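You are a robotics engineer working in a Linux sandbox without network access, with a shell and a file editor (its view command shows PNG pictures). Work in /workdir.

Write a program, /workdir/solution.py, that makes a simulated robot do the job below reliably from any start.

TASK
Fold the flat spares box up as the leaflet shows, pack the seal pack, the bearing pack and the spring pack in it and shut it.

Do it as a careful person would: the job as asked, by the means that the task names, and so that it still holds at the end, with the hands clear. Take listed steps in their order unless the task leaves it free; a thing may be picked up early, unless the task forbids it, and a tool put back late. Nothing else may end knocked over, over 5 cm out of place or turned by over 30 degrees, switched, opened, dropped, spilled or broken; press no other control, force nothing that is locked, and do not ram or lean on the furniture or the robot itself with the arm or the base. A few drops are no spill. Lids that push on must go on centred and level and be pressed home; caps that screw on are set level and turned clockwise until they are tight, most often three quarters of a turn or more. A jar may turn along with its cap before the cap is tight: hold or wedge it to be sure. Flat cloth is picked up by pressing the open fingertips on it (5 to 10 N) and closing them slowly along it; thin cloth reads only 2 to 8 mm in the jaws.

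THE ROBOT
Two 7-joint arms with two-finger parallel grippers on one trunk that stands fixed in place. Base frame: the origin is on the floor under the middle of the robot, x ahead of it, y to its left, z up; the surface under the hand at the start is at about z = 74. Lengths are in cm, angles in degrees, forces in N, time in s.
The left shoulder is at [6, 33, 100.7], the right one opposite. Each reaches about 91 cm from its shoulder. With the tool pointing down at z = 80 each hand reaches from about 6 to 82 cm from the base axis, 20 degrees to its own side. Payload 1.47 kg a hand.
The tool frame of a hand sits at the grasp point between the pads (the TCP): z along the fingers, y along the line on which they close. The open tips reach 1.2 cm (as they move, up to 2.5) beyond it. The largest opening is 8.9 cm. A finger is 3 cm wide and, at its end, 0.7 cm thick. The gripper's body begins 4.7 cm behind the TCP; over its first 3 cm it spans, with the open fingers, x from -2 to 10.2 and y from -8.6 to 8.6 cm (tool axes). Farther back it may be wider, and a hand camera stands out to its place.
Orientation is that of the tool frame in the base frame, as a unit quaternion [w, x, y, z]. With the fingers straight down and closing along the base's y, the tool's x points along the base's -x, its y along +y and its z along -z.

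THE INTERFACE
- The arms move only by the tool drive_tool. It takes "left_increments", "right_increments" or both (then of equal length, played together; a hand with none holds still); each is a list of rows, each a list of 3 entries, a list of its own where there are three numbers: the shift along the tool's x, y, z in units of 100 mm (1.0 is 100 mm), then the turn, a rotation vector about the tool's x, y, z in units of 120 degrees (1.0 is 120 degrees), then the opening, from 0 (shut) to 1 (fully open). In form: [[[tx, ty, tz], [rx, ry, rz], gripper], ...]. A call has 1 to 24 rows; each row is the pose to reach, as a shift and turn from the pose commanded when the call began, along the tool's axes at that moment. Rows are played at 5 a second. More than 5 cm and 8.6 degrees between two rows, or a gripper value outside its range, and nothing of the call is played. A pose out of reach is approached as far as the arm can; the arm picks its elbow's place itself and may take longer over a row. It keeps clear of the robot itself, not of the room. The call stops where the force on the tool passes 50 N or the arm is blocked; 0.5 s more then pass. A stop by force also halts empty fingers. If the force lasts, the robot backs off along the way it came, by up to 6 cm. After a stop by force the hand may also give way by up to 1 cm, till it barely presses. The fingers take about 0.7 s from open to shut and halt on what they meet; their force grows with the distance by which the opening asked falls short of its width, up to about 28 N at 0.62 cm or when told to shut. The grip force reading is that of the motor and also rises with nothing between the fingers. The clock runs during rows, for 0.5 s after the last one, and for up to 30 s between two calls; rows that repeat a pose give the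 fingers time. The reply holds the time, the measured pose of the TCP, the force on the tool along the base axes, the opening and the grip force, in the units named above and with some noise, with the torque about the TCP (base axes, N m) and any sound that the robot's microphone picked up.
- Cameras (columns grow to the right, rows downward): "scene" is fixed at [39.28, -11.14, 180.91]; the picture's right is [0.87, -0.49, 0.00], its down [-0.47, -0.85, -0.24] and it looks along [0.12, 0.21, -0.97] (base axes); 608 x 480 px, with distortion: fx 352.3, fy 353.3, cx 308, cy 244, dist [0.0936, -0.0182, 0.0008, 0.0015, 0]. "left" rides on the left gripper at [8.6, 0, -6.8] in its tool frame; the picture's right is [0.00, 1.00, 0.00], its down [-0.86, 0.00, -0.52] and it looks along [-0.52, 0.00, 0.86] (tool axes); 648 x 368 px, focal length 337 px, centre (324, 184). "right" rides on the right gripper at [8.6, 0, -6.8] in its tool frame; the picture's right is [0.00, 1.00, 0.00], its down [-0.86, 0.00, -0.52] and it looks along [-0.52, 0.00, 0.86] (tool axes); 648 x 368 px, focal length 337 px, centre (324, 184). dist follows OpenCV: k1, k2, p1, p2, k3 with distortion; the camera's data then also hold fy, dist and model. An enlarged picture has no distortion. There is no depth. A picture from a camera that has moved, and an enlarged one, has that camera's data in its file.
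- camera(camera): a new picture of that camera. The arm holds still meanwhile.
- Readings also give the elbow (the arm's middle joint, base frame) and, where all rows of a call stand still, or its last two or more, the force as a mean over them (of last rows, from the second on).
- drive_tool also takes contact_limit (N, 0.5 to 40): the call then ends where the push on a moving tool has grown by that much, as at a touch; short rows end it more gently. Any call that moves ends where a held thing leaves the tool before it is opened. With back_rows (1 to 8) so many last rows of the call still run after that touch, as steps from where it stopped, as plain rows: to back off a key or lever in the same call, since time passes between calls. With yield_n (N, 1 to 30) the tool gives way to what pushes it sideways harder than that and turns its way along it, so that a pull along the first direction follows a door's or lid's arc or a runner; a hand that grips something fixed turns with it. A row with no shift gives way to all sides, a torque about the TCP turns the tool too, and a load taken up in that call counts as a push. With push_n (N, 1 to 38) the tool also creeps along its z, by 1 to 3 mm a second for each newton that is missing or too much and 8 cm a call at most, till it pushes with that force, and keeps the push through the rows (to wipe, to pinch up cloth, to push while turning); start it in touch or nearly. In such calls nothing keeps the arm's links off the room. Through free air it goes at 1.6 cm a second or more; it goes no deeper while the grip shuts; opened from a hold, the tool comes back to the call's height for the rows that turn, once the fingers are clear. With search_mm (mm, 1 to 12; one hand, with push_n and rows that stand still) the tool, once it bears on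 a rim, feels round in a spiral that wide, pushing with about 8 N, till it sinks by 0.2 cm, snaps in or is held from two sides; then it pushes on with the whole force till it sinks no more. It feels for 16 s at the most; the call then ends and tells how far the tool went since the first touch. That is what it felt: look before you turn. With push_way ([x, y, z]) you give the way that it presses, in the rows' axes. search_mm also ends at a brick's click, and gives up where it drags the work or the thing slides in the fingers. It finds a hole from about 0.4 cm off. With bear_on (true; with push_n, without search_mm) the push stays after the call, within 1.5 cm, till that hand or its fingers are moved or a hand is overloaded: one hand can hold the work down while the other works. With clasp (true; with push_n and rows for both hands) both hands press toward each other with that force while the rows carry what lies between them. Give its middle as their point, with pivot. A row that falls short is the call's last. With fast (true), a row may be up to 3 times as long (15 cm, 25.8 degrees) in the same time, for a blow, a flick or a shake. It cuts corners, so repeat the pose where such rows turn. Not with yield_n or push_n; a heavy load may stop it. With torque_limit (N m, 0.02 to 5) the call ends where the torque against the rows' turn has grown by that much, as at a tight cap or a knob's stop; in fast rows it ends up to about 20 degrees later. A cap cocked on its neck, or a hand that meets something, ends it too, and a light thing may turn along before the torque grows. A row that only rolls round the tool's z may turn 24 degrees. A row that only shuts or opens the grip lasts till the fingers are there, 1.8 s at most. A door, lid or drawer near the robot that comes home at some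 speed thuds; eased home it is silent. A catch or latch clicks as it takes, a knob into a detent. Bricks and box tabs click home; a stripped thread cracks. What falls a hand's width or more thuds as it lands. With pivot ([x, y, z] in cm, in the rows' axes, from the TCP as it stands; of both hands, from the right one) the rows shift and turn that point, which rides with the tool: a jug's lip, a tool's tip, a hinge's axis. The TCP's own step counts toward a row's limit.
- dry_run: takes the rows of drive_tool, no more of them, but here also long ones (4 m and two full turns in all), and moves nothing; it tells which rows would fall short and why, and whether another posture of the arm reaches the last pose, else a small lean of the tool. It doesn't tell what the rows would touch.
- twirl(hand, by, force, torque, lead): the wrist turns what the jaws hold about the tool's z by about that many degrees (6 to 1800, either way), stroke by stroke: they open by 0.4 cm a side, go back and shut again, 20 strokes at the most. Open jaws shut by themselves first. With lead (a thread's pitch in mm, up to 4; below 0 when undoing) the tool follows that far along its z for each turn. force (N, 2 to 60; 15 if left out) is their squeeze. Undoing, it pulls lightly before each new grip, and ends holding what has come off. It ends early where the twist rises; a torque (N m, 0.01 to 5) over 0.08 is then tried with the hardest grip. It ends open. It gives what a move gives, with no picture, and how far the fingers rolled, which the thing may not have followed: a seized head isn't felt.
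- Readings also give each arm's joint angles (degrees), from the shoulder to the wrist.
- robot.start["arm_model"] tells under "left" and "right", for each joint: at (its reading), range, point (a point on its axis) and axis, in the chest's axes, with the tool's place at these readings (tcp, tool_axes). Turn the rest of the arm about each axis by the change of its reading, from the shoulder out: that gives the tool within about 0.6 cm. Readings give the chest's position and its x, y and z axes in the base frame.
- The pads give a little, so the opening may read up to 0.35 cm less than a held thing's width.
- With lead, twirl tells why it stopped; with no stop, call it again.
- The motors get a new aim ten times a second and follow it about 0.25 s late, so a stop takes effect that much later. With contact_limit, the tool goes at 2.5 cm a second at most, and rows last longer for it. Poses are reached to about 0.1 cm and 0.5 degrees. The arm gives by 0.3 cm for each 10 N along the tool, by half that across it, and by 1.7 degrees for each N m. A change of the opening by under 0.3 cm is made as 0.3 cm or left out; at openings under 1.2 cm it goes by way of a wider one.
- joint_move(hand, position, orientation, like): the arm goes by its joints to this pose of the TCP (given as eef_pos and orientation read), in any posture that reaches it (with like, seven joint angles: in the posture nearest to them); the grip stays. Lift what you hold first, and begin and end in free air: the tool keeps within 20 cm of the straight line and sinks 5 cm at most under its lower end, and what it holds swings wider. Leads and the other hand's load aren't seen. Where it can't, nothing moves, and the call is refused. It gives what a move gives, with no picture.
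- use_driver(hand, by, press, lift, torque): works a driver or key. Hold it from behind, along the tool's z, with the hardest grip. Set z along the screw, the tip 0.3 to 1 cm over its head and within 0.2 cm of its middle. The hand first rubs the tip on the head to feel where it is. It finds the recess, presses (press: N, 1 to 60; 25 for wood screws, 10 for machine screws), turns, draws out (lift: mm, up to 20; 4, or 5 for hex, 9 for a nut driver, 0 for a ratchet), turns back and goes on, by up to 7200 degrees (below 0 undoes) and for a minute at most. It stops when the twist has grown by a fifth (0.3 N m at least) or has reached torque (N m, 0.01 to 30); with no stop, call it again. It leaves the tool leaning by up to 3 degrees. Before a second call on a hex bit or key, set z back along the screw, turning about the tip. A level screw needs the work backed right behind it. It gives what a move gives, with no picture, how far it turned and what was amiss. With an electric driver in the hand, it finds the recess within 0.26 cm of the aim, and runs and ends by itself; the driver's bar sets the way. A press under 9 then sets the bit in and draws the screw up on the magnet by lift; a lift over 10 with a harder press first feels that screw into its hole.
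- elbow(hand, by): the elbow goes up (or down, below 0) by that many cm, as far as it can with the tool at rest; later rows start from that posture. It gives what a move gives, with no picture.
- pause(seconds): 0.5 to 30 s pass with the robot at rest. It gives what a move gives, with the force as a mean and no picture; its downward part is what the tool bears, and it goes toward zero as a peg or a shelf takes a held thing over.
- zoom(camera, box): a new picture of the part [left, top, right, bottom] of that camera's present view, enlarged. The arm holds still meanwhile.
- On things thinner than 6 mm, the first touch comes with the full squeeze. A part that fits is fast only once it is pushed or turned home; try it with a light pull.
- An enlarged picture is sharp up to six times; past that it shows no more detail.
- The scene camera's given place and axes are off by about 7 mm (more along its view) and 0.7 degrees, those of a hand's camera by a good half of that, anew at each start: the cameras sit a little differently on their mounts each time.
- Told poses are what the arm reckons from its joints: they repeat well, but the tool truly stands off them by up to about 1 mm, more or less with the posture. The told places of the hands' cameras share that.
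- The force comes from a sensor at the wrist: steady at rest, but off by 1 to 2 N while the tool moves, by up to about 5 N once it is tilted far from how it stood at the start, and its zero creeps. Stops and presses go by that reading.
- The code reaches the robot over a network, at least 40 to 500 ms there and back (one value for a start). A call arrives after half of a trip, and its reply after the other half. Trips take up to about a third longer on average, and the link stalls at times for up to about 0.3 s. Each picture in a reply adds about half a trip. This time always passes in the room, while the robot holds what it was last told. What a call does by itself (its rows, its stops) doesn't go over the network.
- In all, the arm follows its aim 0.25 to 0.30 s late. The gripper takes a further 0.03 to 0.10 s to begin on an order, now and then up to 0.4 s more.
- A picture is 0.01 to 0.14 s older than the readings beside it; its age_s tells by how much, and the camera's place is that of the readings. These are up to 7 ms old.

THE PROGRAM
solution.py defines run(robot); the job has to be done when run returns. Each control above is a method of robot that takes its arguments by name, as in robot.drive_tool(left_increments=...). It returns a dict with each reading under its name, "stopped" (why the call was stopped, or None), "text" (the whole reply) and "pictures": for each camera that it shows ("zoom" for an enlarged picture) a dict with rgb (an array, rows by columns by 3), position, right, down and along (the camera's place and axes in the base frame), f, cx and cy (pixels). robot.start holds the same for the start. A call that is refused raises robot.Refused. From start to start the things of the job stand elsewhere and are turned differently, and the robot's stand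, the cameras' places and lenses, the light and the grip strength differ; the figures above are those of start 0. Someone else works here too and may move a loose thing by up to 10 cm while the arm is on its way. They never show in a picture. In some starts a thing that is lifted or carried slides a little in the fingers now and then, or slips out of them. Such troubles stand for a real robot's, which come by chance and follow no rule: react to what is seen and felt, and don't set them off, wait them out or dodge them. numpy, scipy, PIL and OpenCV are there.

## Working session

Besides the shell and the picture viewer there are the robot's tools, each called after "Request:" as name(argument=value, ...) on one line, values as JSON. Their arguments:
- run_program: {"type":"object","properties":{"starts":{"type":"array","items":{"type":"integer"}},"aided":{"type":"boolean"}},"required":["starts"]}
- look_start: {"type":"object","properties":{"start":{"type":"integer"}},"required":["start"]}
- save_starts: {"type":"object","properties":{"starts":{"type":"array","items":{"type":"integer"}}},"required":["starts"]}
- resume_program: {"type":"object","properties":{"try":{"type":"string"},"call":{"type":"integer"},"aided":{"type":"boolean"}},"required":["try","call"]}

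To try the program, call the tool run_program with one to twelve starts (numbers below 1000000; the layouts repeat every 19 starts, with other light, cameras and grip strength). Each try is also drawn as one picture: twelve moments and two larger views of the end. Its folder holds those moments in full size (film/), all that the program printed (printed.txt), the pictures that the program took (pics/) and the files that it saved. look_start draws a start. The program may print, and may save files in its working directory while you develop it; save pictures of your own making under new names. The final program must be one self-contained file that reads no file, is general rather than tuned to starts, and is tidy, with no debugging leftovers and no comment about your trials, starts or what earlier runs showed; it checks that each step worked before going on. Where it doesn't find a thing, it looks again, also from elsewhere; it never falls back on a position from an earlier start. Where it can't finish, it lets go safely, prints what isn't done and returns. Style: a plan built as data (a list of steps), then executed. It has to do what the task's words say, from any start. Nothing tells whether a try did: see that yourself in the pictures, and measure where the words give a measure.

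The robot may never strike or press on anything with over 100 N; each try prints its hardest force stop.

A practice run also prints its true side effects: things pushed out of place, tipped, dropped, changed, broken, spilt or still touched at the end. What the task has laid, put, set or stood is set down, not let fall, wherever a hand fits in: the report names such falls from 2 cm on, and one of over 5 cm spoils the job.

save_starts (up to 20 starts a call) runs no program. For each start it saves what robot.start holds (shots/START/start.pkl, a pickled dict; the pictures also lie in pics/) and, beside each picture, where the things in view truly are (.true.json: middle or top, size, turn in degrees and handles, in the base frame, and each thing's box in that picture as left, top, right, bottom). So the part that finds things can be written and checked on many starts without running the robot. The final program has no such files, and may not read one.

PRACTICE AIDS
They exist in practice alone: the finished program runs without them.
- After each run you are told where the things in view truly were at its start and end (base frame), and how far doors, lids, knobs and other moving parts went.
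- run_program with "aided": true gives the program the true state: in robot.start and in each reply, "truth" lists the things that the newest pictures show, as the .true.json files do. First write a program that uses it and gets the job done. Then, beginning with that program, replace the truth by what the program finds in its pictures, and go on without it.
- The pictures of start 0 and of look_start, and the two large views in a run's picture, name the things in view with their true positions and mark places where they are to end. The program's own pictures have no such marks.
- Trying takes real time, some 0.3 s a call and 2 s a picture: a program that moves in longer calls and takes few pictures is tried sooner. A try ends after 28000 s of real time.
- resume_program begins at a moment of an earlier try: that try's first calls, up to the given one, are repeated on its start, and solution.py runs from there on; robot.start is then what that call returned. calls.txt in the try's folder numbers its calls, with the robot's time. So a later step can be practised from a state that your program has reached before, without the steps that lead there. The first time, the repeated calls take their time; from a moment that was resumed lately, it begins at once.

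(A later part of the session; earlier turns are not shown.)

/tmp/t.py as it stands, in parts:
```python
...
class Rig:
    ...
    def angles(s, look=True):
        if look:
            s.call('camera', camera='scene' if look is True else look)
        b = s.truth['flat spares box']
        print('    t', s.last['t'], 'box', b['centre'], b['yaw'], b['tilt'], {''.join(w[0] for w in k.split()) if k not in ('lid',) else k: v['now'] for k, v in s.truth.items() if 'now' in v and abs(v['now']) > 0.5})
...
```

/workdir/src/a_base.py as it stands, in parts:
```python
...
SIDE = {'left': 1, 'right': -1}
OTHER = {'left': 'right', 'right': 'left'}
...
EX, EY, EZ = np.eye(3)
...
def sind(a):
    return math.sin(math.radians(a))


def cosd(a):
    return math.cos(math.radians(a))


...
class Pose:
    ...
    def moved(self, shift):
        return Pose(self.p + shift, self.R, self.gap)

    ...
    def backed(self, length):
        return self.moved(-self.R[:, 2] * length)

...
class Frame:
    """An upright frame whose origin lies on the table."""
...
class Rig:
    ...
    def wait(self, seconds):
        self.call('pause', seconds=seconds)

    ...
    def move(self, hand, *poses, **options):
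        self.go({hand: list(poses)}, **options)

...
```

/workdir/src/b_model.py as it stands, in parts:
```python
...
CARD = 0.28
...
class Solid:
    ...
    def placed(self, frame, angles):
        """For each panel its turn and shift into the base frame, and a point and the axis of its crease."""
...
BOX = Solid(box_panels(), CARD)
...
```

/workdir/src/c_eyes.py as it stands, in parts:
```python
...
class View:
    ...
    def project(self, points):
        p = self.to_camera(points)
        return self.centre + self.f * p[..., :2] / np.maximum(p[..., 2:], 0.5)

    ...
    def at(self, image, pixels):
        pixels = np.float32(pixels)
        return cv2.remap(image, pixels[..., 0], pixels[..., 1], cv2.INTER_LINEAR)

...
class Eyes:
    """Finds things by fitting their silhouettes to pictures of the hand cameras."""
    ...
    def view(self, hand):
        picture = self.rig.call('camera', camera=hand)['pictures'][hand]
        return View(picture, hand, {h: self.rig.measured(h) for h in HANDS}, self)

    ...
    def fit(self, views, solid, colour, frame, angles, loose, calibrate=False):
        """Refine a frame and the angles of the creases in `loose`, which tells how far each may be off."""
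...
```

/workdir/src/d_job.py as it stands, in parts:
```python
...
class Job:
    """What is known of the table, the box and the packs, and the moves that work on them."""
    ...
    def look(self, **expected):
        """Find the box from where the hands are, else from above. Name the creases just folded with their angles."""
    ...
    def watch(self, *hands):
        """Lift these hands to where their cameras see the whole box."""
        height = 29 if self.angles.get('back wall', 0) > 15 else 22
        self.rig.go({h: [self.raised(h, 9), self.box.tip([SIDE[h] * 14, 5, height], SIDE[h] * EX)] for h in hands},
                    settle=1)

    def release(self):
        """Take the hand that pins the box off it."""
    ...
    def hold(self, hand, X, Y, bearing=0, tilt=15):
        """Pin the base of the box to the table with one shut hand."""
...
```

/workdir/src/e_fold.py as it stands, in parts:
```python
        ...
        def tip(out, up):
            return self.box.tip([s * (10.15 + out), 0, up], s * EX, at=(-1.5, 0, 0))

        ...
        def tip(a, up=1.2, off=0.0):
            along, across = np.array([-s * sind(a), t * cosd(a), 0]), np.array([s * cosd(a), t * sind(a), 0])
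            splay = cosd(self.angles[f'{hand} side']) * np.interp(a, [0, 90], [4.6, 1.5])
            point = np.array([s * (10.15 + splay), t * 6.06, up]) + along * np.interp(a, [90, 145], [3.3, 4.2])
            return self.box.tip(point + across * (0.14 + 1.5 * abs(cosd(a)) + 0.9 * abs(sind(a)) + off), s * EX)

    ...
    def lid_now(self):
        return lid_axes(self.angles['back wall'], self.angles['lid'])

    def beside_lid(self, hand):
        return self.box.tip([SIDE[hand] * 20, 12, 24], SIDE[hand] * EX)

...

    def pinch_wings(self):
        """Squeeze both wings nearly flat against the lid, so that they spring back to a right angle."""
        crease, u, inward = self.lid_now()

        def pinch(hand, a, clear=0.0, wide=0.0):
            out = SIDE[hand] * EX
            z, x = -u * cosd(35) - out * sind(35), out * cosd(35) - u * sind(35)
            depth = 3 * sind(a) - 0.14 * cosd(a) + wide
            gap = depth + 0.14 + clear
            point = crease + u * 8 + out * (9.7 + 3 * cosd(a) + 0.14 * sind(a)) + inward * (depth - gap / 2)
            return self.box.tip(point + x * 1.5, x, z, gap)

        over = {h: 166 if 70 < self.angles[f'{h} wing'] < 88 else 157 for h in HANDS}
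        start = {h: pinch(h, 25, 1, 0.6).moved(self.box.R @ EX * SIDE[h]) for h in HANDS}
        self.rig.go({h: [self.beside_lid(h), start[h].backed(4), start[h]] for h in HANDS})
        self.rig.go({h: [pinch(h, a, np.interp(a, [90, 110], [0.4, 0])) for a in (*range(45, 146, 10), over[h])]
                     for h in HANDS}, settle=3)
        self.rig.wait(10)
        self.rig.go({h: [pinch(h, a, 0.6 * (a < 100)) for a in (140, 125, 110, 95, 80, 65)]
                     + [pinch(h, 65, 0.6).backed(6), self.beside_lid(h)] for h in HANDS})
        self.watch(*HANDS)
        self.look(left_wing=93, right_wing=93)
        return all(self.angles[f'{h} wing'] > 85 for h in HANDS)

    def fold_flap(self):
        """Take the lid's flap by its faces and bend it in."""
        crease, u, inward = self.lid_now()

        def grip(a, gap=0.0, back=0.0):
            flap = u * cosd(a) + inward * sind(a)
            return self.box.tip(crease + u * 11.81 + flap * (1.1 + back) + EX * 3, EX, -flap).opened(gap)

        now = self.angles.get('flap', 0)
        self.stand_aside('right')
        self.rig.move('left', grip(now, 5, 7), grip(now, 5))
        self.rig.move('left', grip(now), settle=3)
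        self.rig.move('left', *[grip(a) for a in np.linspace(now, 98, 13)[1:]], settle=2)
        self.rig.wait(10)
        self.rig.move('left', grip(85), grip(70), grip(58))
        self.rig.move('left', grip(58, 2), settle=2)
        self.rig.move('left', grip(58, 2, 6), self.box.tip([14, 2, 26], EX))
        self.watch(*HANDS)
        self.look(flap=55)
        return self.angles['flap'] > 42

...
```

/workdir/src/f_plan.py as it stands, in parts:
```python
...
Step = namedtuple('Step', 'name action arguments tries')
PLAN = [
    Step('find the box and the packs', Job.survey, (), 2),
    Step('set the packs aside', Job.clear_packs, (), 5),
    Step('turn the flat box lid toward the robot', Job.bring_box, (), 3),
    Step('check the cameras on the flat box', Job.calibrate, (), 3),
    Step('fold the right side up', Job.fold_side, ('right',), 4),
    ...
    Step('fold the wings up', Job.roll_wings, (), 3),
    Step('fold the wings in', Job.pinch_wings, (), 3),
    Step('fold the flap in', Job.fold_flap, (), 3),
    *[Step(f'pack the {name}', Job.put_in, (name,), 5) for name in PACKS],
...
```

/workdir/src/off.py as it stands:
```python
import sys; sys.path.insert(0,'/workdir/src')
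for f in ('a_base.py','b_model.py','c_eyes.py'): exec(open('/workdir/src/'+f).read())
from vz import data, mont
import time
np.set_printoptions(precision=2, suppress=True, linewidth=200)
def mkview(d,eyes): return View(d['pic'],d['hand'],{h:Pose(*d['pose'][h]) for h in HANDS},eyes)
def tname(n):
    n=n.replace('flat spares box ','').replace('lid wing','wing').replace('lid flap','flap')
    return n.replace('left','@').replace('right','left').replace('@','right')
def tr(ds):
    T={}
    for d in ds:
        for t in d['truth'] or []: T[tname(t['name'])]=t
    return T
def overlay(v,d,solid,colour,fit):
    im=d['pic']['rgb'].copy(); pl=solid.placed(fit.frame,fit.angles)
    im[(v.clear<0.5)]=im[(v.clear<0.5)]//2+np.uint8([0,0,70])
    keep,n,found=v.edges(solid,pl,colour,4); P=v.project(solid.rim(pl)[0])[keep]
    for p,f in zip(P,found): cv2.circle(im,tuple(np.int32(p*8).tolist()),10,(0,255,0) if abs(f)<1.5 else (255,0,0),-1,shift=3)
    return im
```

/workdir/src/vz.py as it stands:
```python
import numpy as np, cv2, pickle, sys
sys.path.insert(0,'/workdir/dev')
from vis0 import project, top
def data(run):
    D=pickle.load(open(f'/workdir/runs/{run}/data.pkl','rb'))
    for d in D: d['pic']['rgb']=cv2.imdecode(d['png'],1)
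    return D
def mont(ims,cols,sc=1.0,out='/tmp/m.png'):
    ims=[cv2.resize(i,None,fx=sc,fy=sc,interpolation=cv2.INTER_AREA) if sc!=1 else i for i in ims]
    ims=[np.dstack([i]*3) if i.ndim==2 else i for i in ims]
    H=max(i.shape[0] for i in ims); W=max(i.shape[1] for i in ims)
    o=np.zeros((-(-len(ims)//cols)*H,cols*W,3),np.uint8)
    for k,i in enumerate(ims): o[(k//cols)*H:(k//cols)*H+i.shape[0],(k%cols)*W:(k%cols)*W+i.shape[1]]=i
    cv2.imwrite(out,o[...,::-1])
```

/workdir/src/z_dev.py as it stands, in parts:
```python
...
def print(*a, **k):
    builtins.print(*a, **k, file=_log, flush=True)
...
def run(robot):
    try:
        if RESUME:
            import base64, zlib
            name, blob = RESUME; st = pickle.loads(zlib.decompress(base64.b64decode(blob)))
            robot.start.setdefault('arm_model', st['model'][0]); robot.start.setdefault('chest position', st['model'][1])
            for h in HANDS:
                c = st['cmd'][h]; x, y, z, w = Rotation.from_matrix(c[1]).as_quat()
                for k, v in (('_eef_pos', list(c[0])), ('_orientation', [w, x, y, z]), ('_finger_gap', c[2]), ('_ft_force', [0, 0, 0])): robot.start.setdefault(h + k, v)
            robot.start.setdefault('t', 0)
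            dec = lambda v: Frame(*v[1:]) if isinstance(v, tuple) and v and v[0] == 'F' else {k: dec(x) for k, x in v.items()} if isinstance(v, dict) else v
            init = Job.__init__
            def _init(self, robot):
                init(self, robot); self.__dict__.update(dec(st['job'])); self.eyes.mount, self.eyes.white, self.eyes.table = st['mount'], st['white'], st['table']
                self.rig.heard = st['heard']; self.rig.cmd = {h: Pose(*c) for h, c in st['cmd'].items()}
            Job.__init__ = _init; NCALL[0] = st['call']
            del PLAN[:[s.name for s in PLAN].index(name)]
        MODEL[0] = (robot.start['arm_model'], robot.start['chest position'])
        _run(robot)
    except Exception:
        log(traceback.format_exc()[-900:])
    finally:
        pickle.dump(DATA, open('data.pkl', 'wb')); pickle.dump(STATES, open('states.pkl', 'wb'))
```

View /workdir/runs/052_start13/film.png

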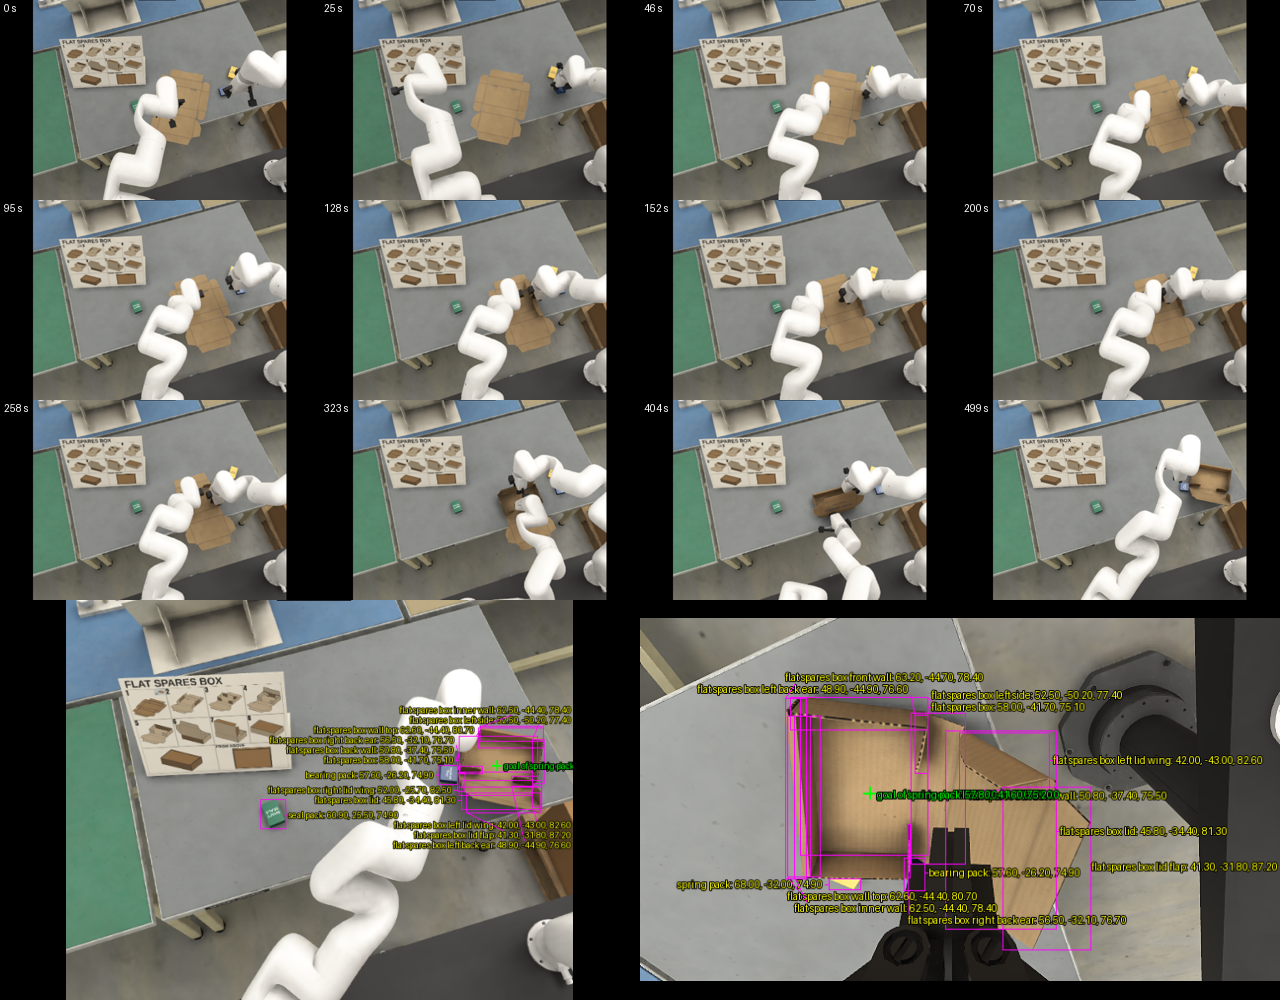

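```bash
cd /workdir && sed -n 215,242p runs/052_start13/calls.txt | cut -c1-200; ls runs/052_start13/film; ls runs/052_start13/pics | tail -40 | tr '\n' ' '; cat dev/e29*.py | head -80
```

```text
215 432.0 s camera
216 432.1 s camera
217 434.8 s drive_tool
218 437.4 s drive_tool
219 441.8 s drive_tool
220 443.5 s drive_tool
221 444.9 s drive_tool
222 446.0 s drive_tool
223 448.4 s drive_tool
224 448.5 s camera
225 448.6 s camera
226 451.6 s drive_tool
227 455.2 s drive_tool
228 465.8 s pause
229 469.3 s drive_tool
230 471.1 s drive_tool
231 471.1 s camera
232 471.2 s camera
233 476.2 s drive_tool
234 479.8 s drive_tool
235 490.4 s pause
236 494.1 s drive_tool
237 495.9 s drive_tool
238 495.9 s camera
239 496.0 s camera
240 497.8 s drive_tool
241 498.7 s drive_tool
00_0s.png
01_25s.png
02_46s.png
03_70s.png
04_95s.png
05_128s.png
06_152s.png
07_200s.png
08_258s.png
09_323s.png
10_404s.png
11_499s.png
171_left.json 171_left.png 172_right.json 172_right.png 179_left.json 179_left.png 180_right.json 180_right.png 204_left.json 204_left.png 205_right.json 205_right.png 211_left.json 211_left.png 212_right.json 212_right.png 233_left.json 233_left.png 234_right.json 234_right.png 241_left.json 241_left.png 242_right.json 242_right.png 255_left.json 255_left.png 256_right.json 256_right.png 264_left.json 264_left.png 266_right.json 266_right.png 272_left.json 272_left.png 273_right.json 273_right.png 280_left.json 280_left.png 281_right.json 281_right.png def run(robot):
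    g = setup(robot)
    B = look(g); be, la = lidnow(g)
    rep, go = tools(g, B)
    P = lambda h, f, **k: pinch_pose(B, h, be, la, f, **k)
    go(**{h: [B.tip([SGN[h] * 22, 12, 24], x=[SGN[h], 0, 0]), P(h, 25, clear=1, wide=0.6, back=4), P(h, 25, clear=1, wide=0.6).moved(B.R @ [SGN[h] * 1.0, 0, 0])] for h in HANDS}); rep('near')
    print(g.last['left_joint angles'], g.last['right_joint angles'])
    for fs in ((45, 60, 70, 80, 90), (100, 110, 120, 130), (140, 150, 157)):
        go(**{h: [P(h, f, clear=np.interp(f, [90, 110], [0.4, 0])) for f in fs + fs[-1:] * 3] for h in HANDS}); rep(fs[-1]); print(g.last['left_finger_gap'], g.last['right_finger_gap'], g.cmd['left'].g)
    g.call('pause', seconds=10)
    go(**{h: [P(h, f) for f in (140, 125, 110)] + [P(h, f, clear=0.6) for f in (95, 80, 65)] + [P(h, 65, clear=0.6, back=6)] for h in HANDS}); rep('off')
    go(**{h: B.tip([SGN[h] * 22, 8, 22], x=[SGN[h], 0, 0]) for h in HANDS}); rep('clear')
    g.call('pause', seconds=0.5); print('calls', g.n)
```

```bash
cd /workdir/src && cat > /tmp/a.py <<'E'
from off import *
D=data('052_start13')
ims=[d['pic']['rgb'] for d in D if d['call'] in (224,225,231,232)]
mont(ims,2)
for d in D:
    if d['call'] in (225,231,232):
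        T=tr([d]); print(d['call'],{k:(t.get('now'),t.get('centre')) for k,t in T.items() if k in ('flat spares box','left wing','right wing','lid','back wall')}); print({h:(p[0],p[2]) for h,p in d['pose'].items()})
E
PYTHONPATH=. python3 /tmp/a.py; cat ../runs/052_start13/printed.txt | tail -20
```

```text
Traceback (most recent call last):
  File "/tmp/a.py", line 1, in <module>
    from off import *
  File "/workdir/src/off.py", line 2, in <module>
    for f in ('a_base.py','b_model.py','c_eyes.py'): exec(open('/workdir/src/'+f).read())
                                                     ~~~~^^^^^^^^^^^^^^^^^^^^^^^^^^^^^^^^
  File "<string>", line 11, in <module>
ModuleNotFoundError: No module named 'cv2'
```

View /tmp/m.png

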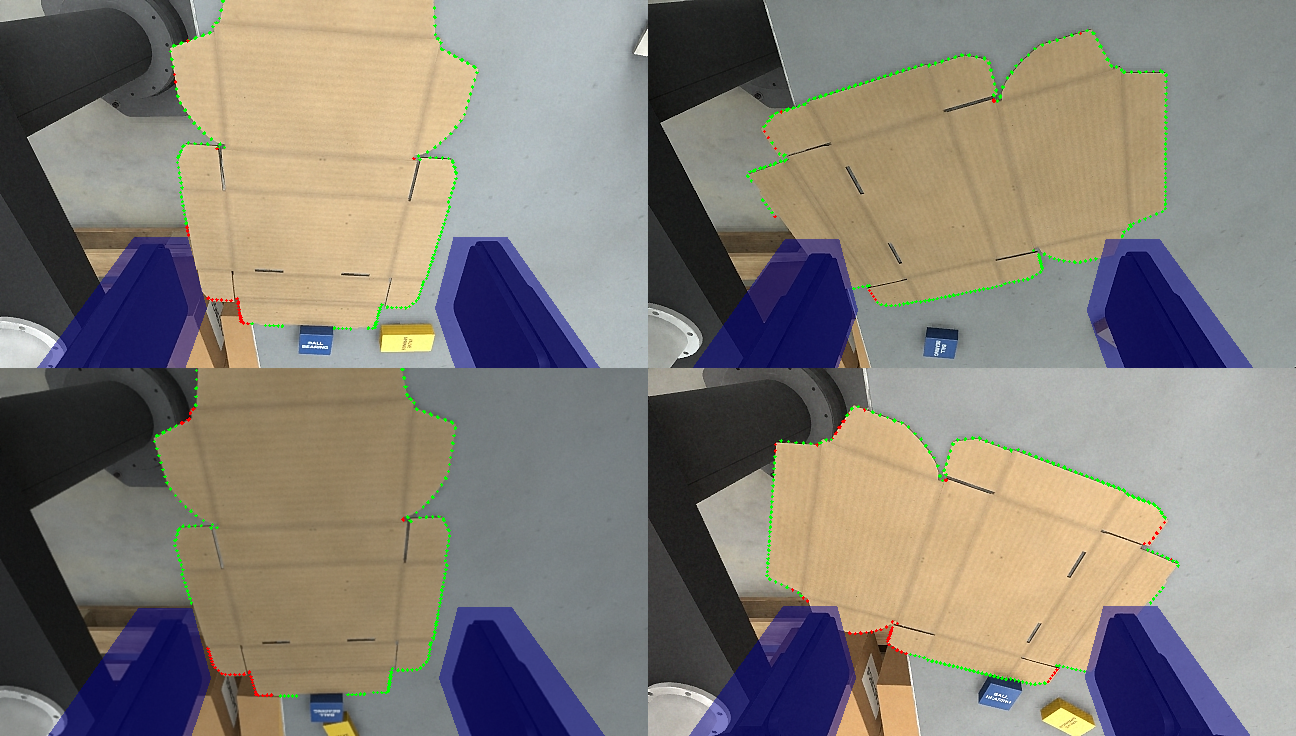

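```bash
cd /workdir/src && echo $PYTHONPATH; cat > py <<'E'
#!/bin/bash
cd /workdir/src; PYTHONPATH=$PYTHONPATH:/workdir/src python3 "$@"
E
chmod +x py; ./py /tmp/a.py; cat ../runs/052_start13/printed.txt | tail -20
```

```text
225 {'flat spares box': (None, [53.5, -6.1, 74.1]), 'right wing': (46.1, [41.5, -17.0, 83.4]), 'left wing': (46.1, [41.5, 4.9, 83.4]), 'lid': (17.7, [40.6, -6.0, 82.5])}
{'left': (array([ 48.48,   8.04, 105.56]), 0.0), 'right': (array([ 48.49, -19.99, 105.5 ]), 0.0)}
231 {'flat spares box': (None, [54.6, -25.3, 86.2]), 'right wing': (172.0, [48.5, -23.2, 102.8]), 'lid': (13.7, [48.3, -16.9, 97.9]), 'back wall': (39.7, [48.9, -21.7, 91.2]), 'left wing': (56.1, [49.8, -8.1, 91.9])}
{'left': (array([ 48.45,   7.84, 105.54]), 0.0), 'right': (array([ 48.53, -20.08, 105.53]), 0.83)}
232 {'flat spares box': (None, [54.6, -25.3, 86.2]), 'right wing': (172.0, [48.5, -23.2, 102.8]), 'lid': (13.7, [48.3, -16.9, 97.9]), 'back wall': (39.7, [48.9, -21.7, 91.2]), 'left wing': (56.1, [49.8, -8.1, 91.9])}
{'left': (array([ 48.45,   7.84, 105.54]), 0.0), 'right': (array([ 48.53, -20.08, 105.53]), 0.83)}
```

View /tmp/m.png

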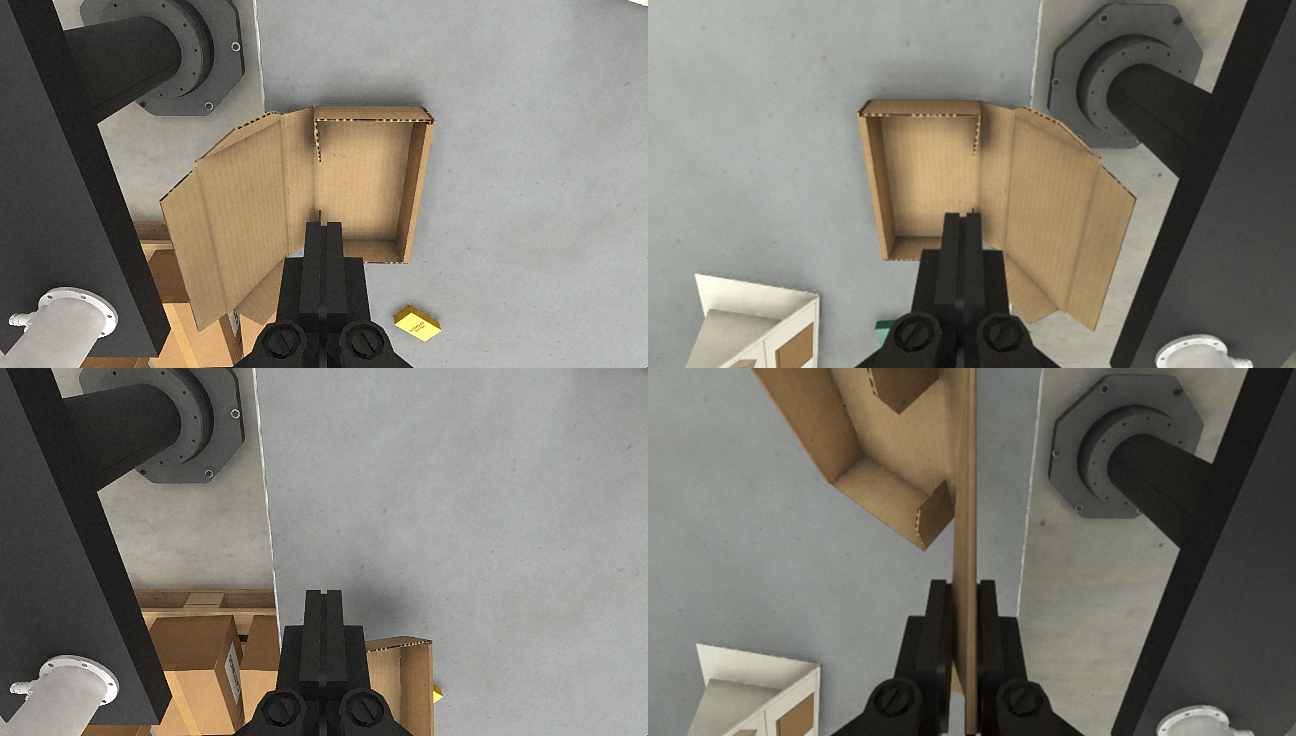

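```bash
cd /workdir/src && python3 - <<'E'
import re
s=open('e_fold.py').read()
a=s.index('    def pinch_wings(self):'); b=s.index('    def fold_flap(self):')
s=s[:a]+'''    def pinch_wing(self, hand):
        """Squeeze a wing nearly flat against the lid, so that it springs back to a right angle."""
        name, out = f'{hand} wing', SIDE[hand] * EX
        self.hold(OTHER[hand], -4 * SIDE[hand], -0.5)
        crease, u, inward = self.lid_now()

        def pinch(a, clear=0.0, wide=0.0):
            z, x = -u * cosd(35) - out * sind(35), out * cosd(35) - u * sind(35)
            depth = 3 * sind(a) - 0.14 * cosd(a) + wide
            gap = depth + 0.14 + clear
            point = crease + u * 8 + out * (9.7 + 3 * cosd(a) + 0.14 * sind(a)) + inward * (depth - gap / 2)
            return self.box.tip(point + x * 1.5, x, z, gap)

        over = 166 if 70 < self.angles[name] < 88 else 157
        start = pinch(25, 1, 0.6).moved(self.box.R @ out)
        self.rig.move(hand, self.beside_lid(hand), start.backed(4), start)
        self.rig.move(hand, *[pinch(a, np.interp(a, [90, 110], [0.4, 0])) for a in (*range(45, 146, 10), over)],
                      settle=3)
        self.rig.wait(10)
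        self.rig.move(hand, *[pinch(a, 0.6 * (a < 100)) for a in (140, 125, 110, 95, 80, 65)], start,
                      start.backed(6), self.beside_lid(hand))
        self.release()
        self.watch(hand)
        self.look(**{name: 93})
        return self.angles[name] > 85

'''+s[b:]
open('e_fold.py','w').write(s)
s=open('f_plan.py').read()
s=s.replace("""    Step('fold the wings in', Job.pinch_wings, (), 3),
""","""    Step('fold the left wing in', Job.pinch_wing, ('left',), 3),
    Step('fold the right wing in', Job.pinch_wing, ('right',), 3),
""")
open('f_plan.py','w').write(s)
s=open('z_dev.py').read()
s=s.replace("del PLAN[:[s.name for s in PLAN].index(name)]","del PLAN[:[s.name for s in PLAN].index(globals().get('RENAME', name))]")
open('z_dev.py','w').write(s)
open('x_ren.py','w').write("RENAME='fold the left wing in'\n")
E
./mk truth 052_start13 "wings in" x_ren.py
```

```text
fold the wings in call 225
```

Request:
resume_program(try="052_start13", call=225, aided=true)

```text
start 13: the program ran to its end; ended at 682 s after 101 calls; force stops 0; side effects: none; picture: runs/053_start13/film.png
truly, at the start (base frame, cm): flat spares box middle [59.3, -1.1, 74.1], turned 61.0 degrees; seal pack middle [60.9, 25.5, 74.9], turned 96.0 degrees; flat spares box inside top [59.2, -1.0, 74.3], turned 61.0 degrees; bearing pack middle [55.1, -25.0, 74.9], turned -5.0 degrees; spring pack middle [64.7, -34.4, 74.9], turned -128.0 degrees; flat spares box lid middle [44.4, 7.3, 74.1], turned to -0.0 degrees (shut 90.0, open 0.0); flat spares box right lid wing middle [49.8, 17.4, 74.1], turned to 0.0 degrees (shut 90.0, open 0.0); flat spares box lid flap middle [37.5, 11.2, 74.1], turned to -0.0 degrees (shut 90.0, open 0.0); flat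 spares box back wall middle [51.6, 3.2, 74.1], turned to -0.0 degrees (shut 90.0, open 0.0); flat spares box right back ear middle [57.8, 14.1, 74.1], turned to 0.0 degrees (shut 90.0, open 0.0); flat spares box left lid wing middle [38.5, -2.6, 74.1], turned to 0.0 degrees (shut 90.0, open 0.0); flat spares box left back ear middle [45.5, -7.7, 74.1], turned to 0.0 degrees (shut 90.0, open 0.0); flat spares box left side middle [53.1, -12.1, 74.1], turned to 0.0 degrees (shut 90.0, open 0.0); flat spares box right side middle [65.5, 9.8, 74.1], turned to 0.0 degrees (shut 90.0, open 0.0); flat spares box left front ear middle [61.0, -16.5, 74.1], turned to -0.0 degrees (shut 90.0, open 0.0); flat spares box front wall middle [67.0, -5.4, 74.1], turned to -0.0 degrees (shut 90.0, open 0.0)
truly, at the end (base frame, cm): flat spares box left lid wing middle [53.2, -16.0, 77.2], turned to 88.0 degrees (shut 90.0, open 0.0); flat spares box right lid wing middle [53.3, 3.4, 77.1], turned to 91.0 degrees (shut 90.0, open 0.0); flat spares box left side middle [53.6, -16.4, 76.6], turned to 90.5 degrees (shut 90.0, open 0.0); flat spares box right side middle [53.7, 3.9, 76.6], turned to 89.2 degrees (shut 90.0, open 0.0); flat spares box lid middle [53.0, -6.2, 78.9], turned to 92.9 degrees (shut 90.0, open 0.0); flat spares box wall top middle [59.8, -6.3, 79.0], turned to 81.0 degrees (shut 90.0, open 0.0); flat spares box back wall middle [47.1, -6.2, 76.6], turned to 87.4 degrees (shut 90.0, open 0.0); flat spares box lid flap middle [58.9, -6.3, 76.9], turned to 86.8 degrees (shut 90.0, open 0.0); flat spares box inner wall middle [59.4, -6.3, 76.7], turned to 98.0 degrees (shut 90.0, open 0.0); flat spares box front wall middle [60.1, -6.3, 76.6], turned to 89.5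 degrees (shut 90.0, open 0.0)
truly, parts that move: flat spares box lid turns from 90 (shut) to 0 (open) degrees: -0 at the start, -0.4 to 92.9 on the way, 92.9 at the end; flat spares box right lid wing turns from 90 (shut) to 0 (open) degrees: 0 at the start, 0 to 161.1 on the way, 91 at the end; flat spares box lid flap turns from 90 (shut) to 0 (open) degrees: -0 at the start, -0 to 100.8 on the way, 86.8 at the end; flat spares box back wall turns from 90 (shut) to 0 (open) degrees: -0 at the start, -0.2 to 90.7 on the way, 87.4 at the end; flat spares box right back ear turns from 90 (shut) to 0 (open) degrees: 0 at the start, -6.7 to 160.2 on the way, 89.5 at the end; flat spares box left lid wing turns from 90 (shut) to 0 (open) degrees: 0 at the start, -0.4 to 156.9 on the way, 88 at the end; flat spares box left back ear turns from 90 (shut) to 0 (open) degrees: 0 at the start, -5.4 to 160.2 on the way, 89.4 at the end; flat spares box left side turns from 90 (shut) to 0 (open) degrees: 0 at the start, 0 to 137.1 on the way, 90.5 at the end
```

```bash
cd /workdir/src && ./lg | cut -c1-170; tail -5 ../runs/053*/printed.txt
```

```text
== runs/053_start13
[225] t=449 fold the left wing in
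  [230] look 0.78/132 at 53.7 -5.7 90 err 0.30 -0.05 -0.3 | fw 90(+0) wt 81(+0) iw 98(+0) bw 42(+4) lid 18(-4) ls 89(+0) lfe 90(+0) lbe 95(+0) rs 91(+0) rfe 90(+0) rbe 95
   [232] STOP stopped in row 14 (left hand): the held thing left the tool; the commanded pose is now the measured one
  [240] look 0.93/324 at 53.9 -5.9 90 err 0.09 -0.16 -0.3 | lw 92(+2) rw 46(-1)
[240] t=486 fold the right wing in
  [245] look 0.85/135 at 54.0 -6.2 89 err -0.08 -0.06 -0.5 | bw 41(+4) lid 17(-3)
   [247] STOP stopped in row 15 (right hand): the held thing left the tool; the commanded pose is now the measured one
  [254] look 0.92/336 at 54.0 -6.0 90 err 0.13 -0.11 -0.2 | rw 88(+7)
[254] t=520 fold the flap in
  [266] look 0.93/341 at 53.9 -6.1 90 err 0.11 -0.07 -0.3 | f 54(-1)
[266] t=552 pack the seal pack
  [280] look 0.92/338 at 53.9 -6.1 90 err 0.10 -0.08 -0.3 |
  [280] pack seal pack True [0.1  0.36]
[280] t=577 pack the bearing pack
  [294] look 0.92/341 at 53.9 -6.1 90 err 0.09 -0.07 -0.4 |
  [294] pack bearing pack True [0.13 0.39]
[294] t=602 pack the spring pack
  [297] pack spring pack True [-0.45  0.47]
  [308] look 0.92/344 at 53.9 -6.1 90 err 0.08 -0.08 -0.4 |
  [308] pack spring pack True [0.09 0.34]
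[308] t=626 shut the lid
  [326] look 1.00/270 at 53.8 -6.1 89 err 0.09 -0.06 -0.0 | bw 87(-0) lid 93(-1) f 87(+1) rbe 89(+5)
The box is folded, packed and shut.
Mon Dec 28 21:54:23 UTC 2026
```

View /workdir/runs/053_start13/film.png

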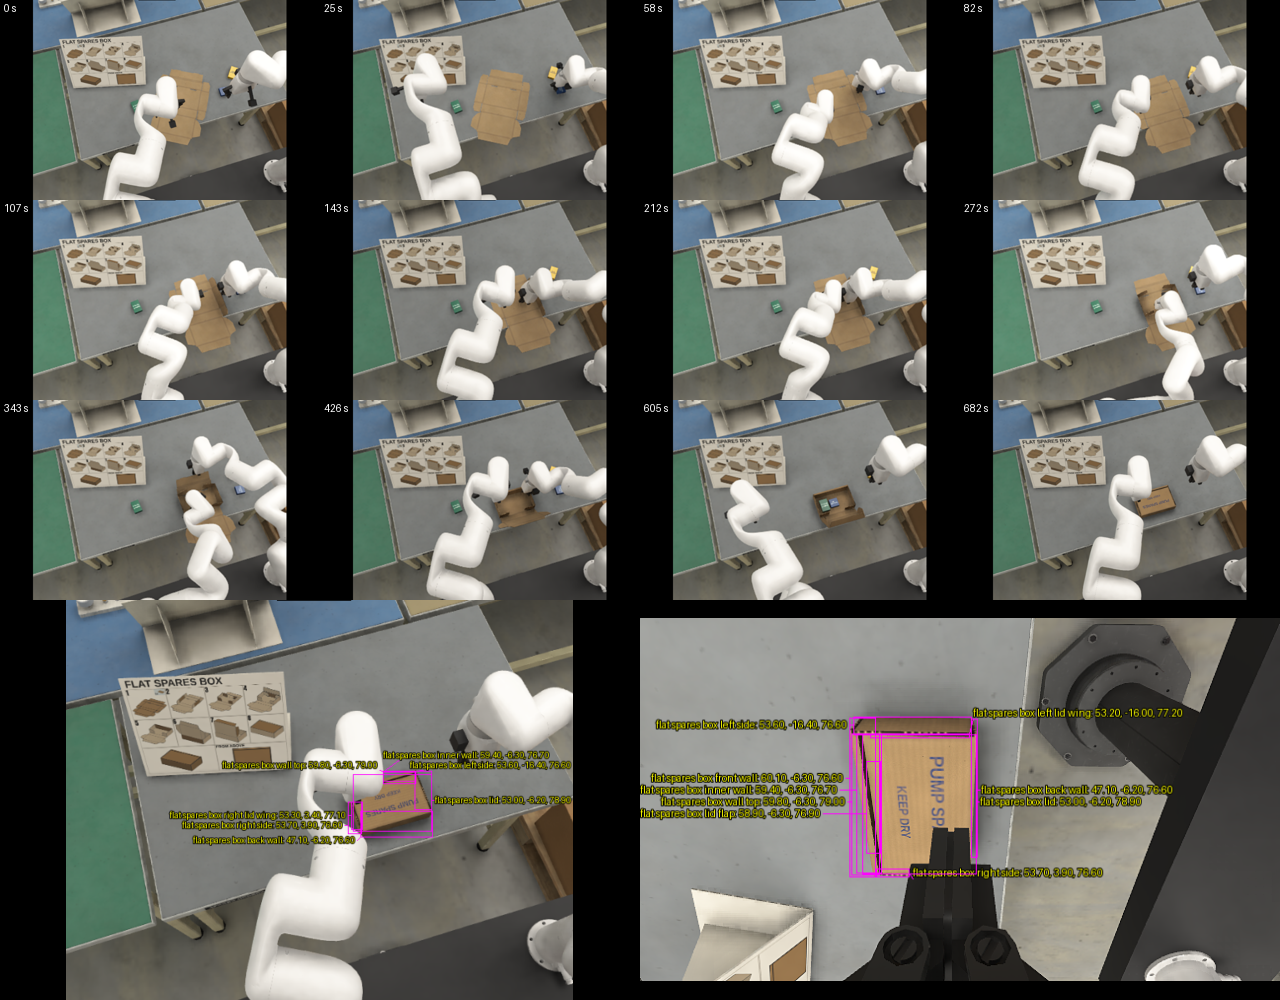

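```bash
cd /workdir/src; cat > /tmp/a.py <<'E'
from off import *
D=data('052_start13')
ims=[d['pic']['rgb'] for d in D if d['call'] in (83,84,105,106,112,113,140,141)]
mont(ims,2,0.9)
E
./py /tmp/a.py
```

```text
(no output)
```

View /tmp/m.png

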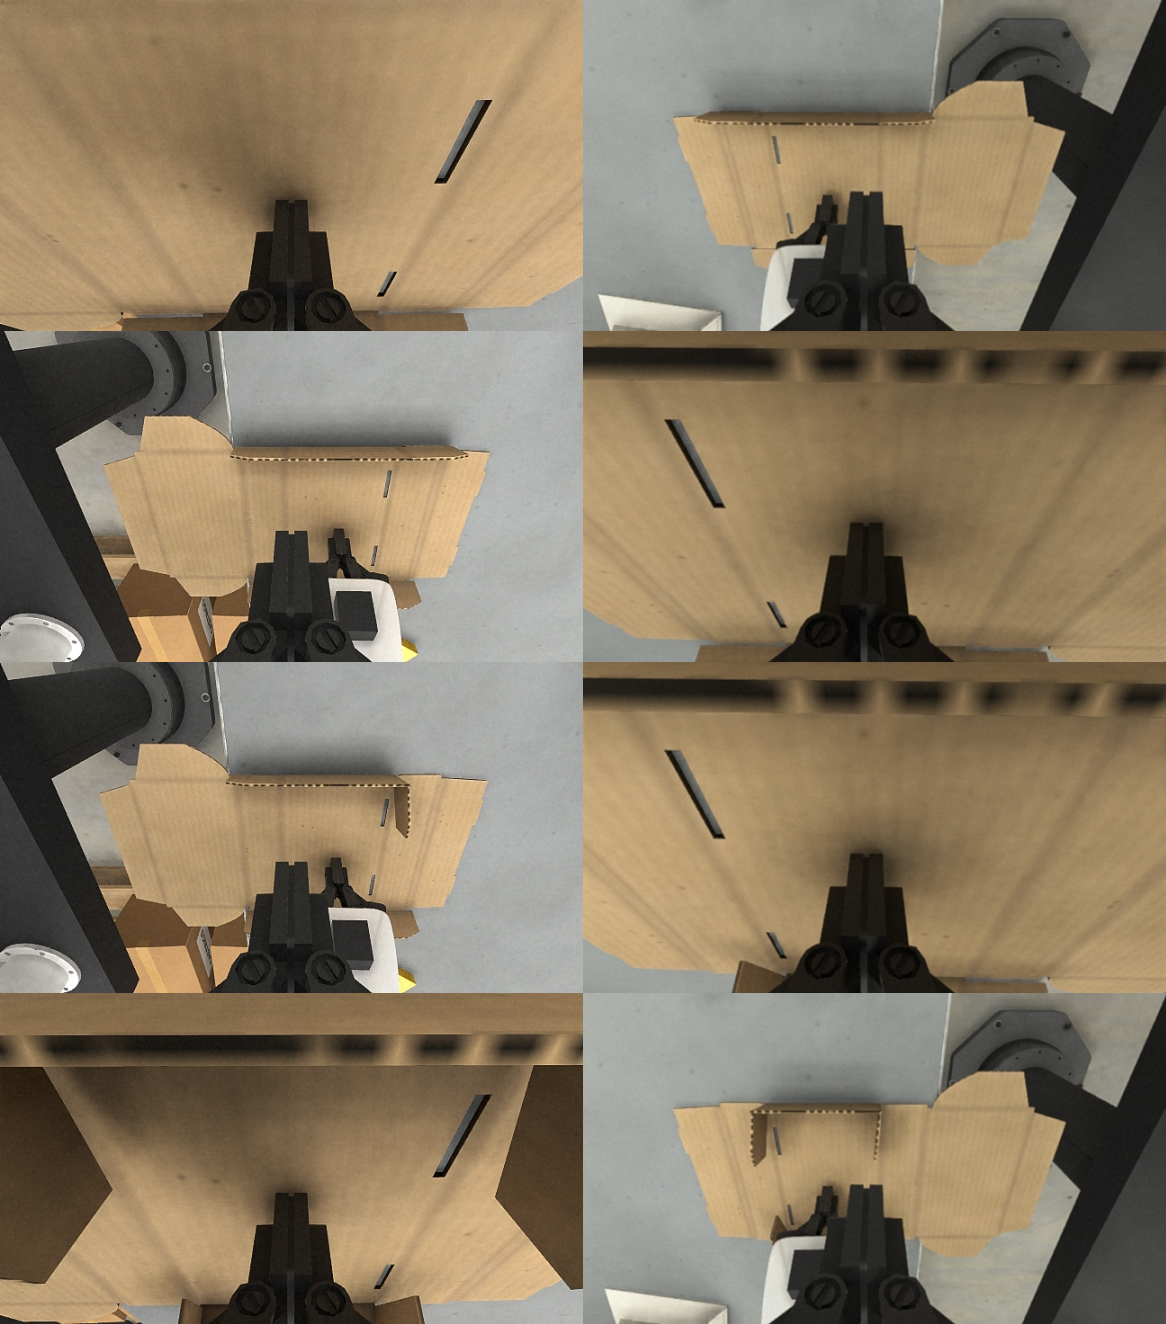

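```bash
cd /workdir/src && cat > /tmp/a.py <<'E'
from off import *
D=data('052_start13'); eyes=Eyes(None,74.0)
def cut(view,name,frame,angles):
    out=np.array(BOX.panels[name].outline)
    far=out[np.abs(out[:,0])>np.abs(out[:,0]).max()-0.01]
    R,t=BOX.placed(frame,angles)[name][:2]
    line=np.c_[np.linspace(*far,60),np.full(60,CARD/2)]@R.T+t
    px=view.project(line)[None]
    if view.at(view.clear,px).min()<0.99: return 0
    l=view.at(view.light,px)[0]
    n=0.35/np.linalg.norm(far[1]-far[0])*60
    return float(np.mean(np.abs(l-ndimage.gaussian_filter1d(l,n))))
for i,d in enumerate(D):
    if 'look' in d and 60<d['call']<180:
        L=d['look']; eyes.mount=L['mount']; eyes.white=L['white']
        V=[mkview(x,eyes) for x in D[i-1:i+1]]; T=tr(D[i-1:i+1])
        ang={n:T[n]['now'] for n in BOX.hinges if n in T}
        F=eyes.fit(V,BOX,'card',Frame(*L['box']),ang,{})
        for v in V:
            if v.position[2]<95: continue
            s=''
            for n in [f'{v.hand} side',f'{v.hand} front ear',f'{v.hand} back ear']:
                A=np.arange(0,126.)
                sc=np.array([cut(v,n,F.frame,{**ang,n:a}) for a in A]); k=sc.argmax()
                s+=' %s true %.0f found %.0f %.3f (2nd %.3f)'%(n[-9:],ang.get(n,-1),A[k],sc[k],sc[np.abs(A-A[k])>8].max())
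            print(d['call'],v.hand,s)
E
./py /tmp/a.py
```

```text
62 left  left side true -0 found 59 0.031 (2nd 0.027) front ear true 0 found 59 0.012 (2nd 0.010)  back ear true 0 found 0 0.009 (2nd 0.009)
62 right  ight side true 0 found 66 0.025 (2nd 0.020) front ear true 0 found 59 0.010 (2nd 0.010)  back ear true 0 found 0 0.013 (2nd 0.010)
68 right  ight side true 0 found 106 0.024 (2nd 0.021) front ear true 0 found 11 0.024 (2nd 0.021)  back ear true 0 found 17 0.021 (2nd 0.021)
84 right  ight side true 82 found 82 0.130 (2nd 0.023) front ear true -1 found 1 0.121 (2nd 0.052)  back ear true -1 found 2 0.099 (2nd 0.034)
91 left  left side true 0 found 68 0.034 (2nd 0.030) front ear true 0 found 3 0.045 (2nd 0.030)  back ear true 0 found 10 0.032 (2nd 0.029)
106 left  left side true 82 found 82 0.212 (2nd 0.028) front ear true -1 found 2 0.174 (2nd 0.073)  back ear true -1 found 2 0.197 (2nd 0.059)
113 left  left side true 79 found 80 0.214 (2nd 0.033) front ear true 81 found 83 0.196 (2nd 0.070)  back ear true -1 found 2 0.203 (2nd 0.052)
120 left  left side true 78 found 79 0.232 (2nd 0.046) front ear true 81 found 83 0.223 (2nd 0.067)  back ear true 95 found 96 0.224 (2nd 0.044)
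127 right  ight side true 82 found 82 0.129 (2nd 0.023) front ear true -1 found 1 0.125 (2nd 0.056)  back ear true -1 found 3 0.105 (2nd 0.039)
134 right  ight side true 79 found 79 0.149 (2nd 0.030) front ear true 81 found 83 0.152 (2nd 0.067)  back ear true -1 found 3 0.107 (2nd 0.037)
141 right  ight side true 78 found 78 0.142 (2nd 0.040) front ear true 81 found 84 0.146 (2nd 0.063)  back ear true 95 found 97 0.131 (2nd 0.044)
148 right  ight side true 78 found 78 0.138 (2nd 0.039) front ear true 81 found 83 0.147 (2nd 0.069)  back ear true 95 found 97 0.128 (2nd 0.041)
170 right  ight side true 77 found 77 0.147 (2nd 0.030) front ear true 81 found 84 0.143 (2nd 0.049)  back ear true 95 found 95 0.137 (2nd 0.036)
177 right  ight side true 77 found 77 0.136 (2nd 0.029) front ear true 81 found 84 0.138 (2nd 0.055)  back ear true 95 found 95 0.137 (2nd 0.044)
```

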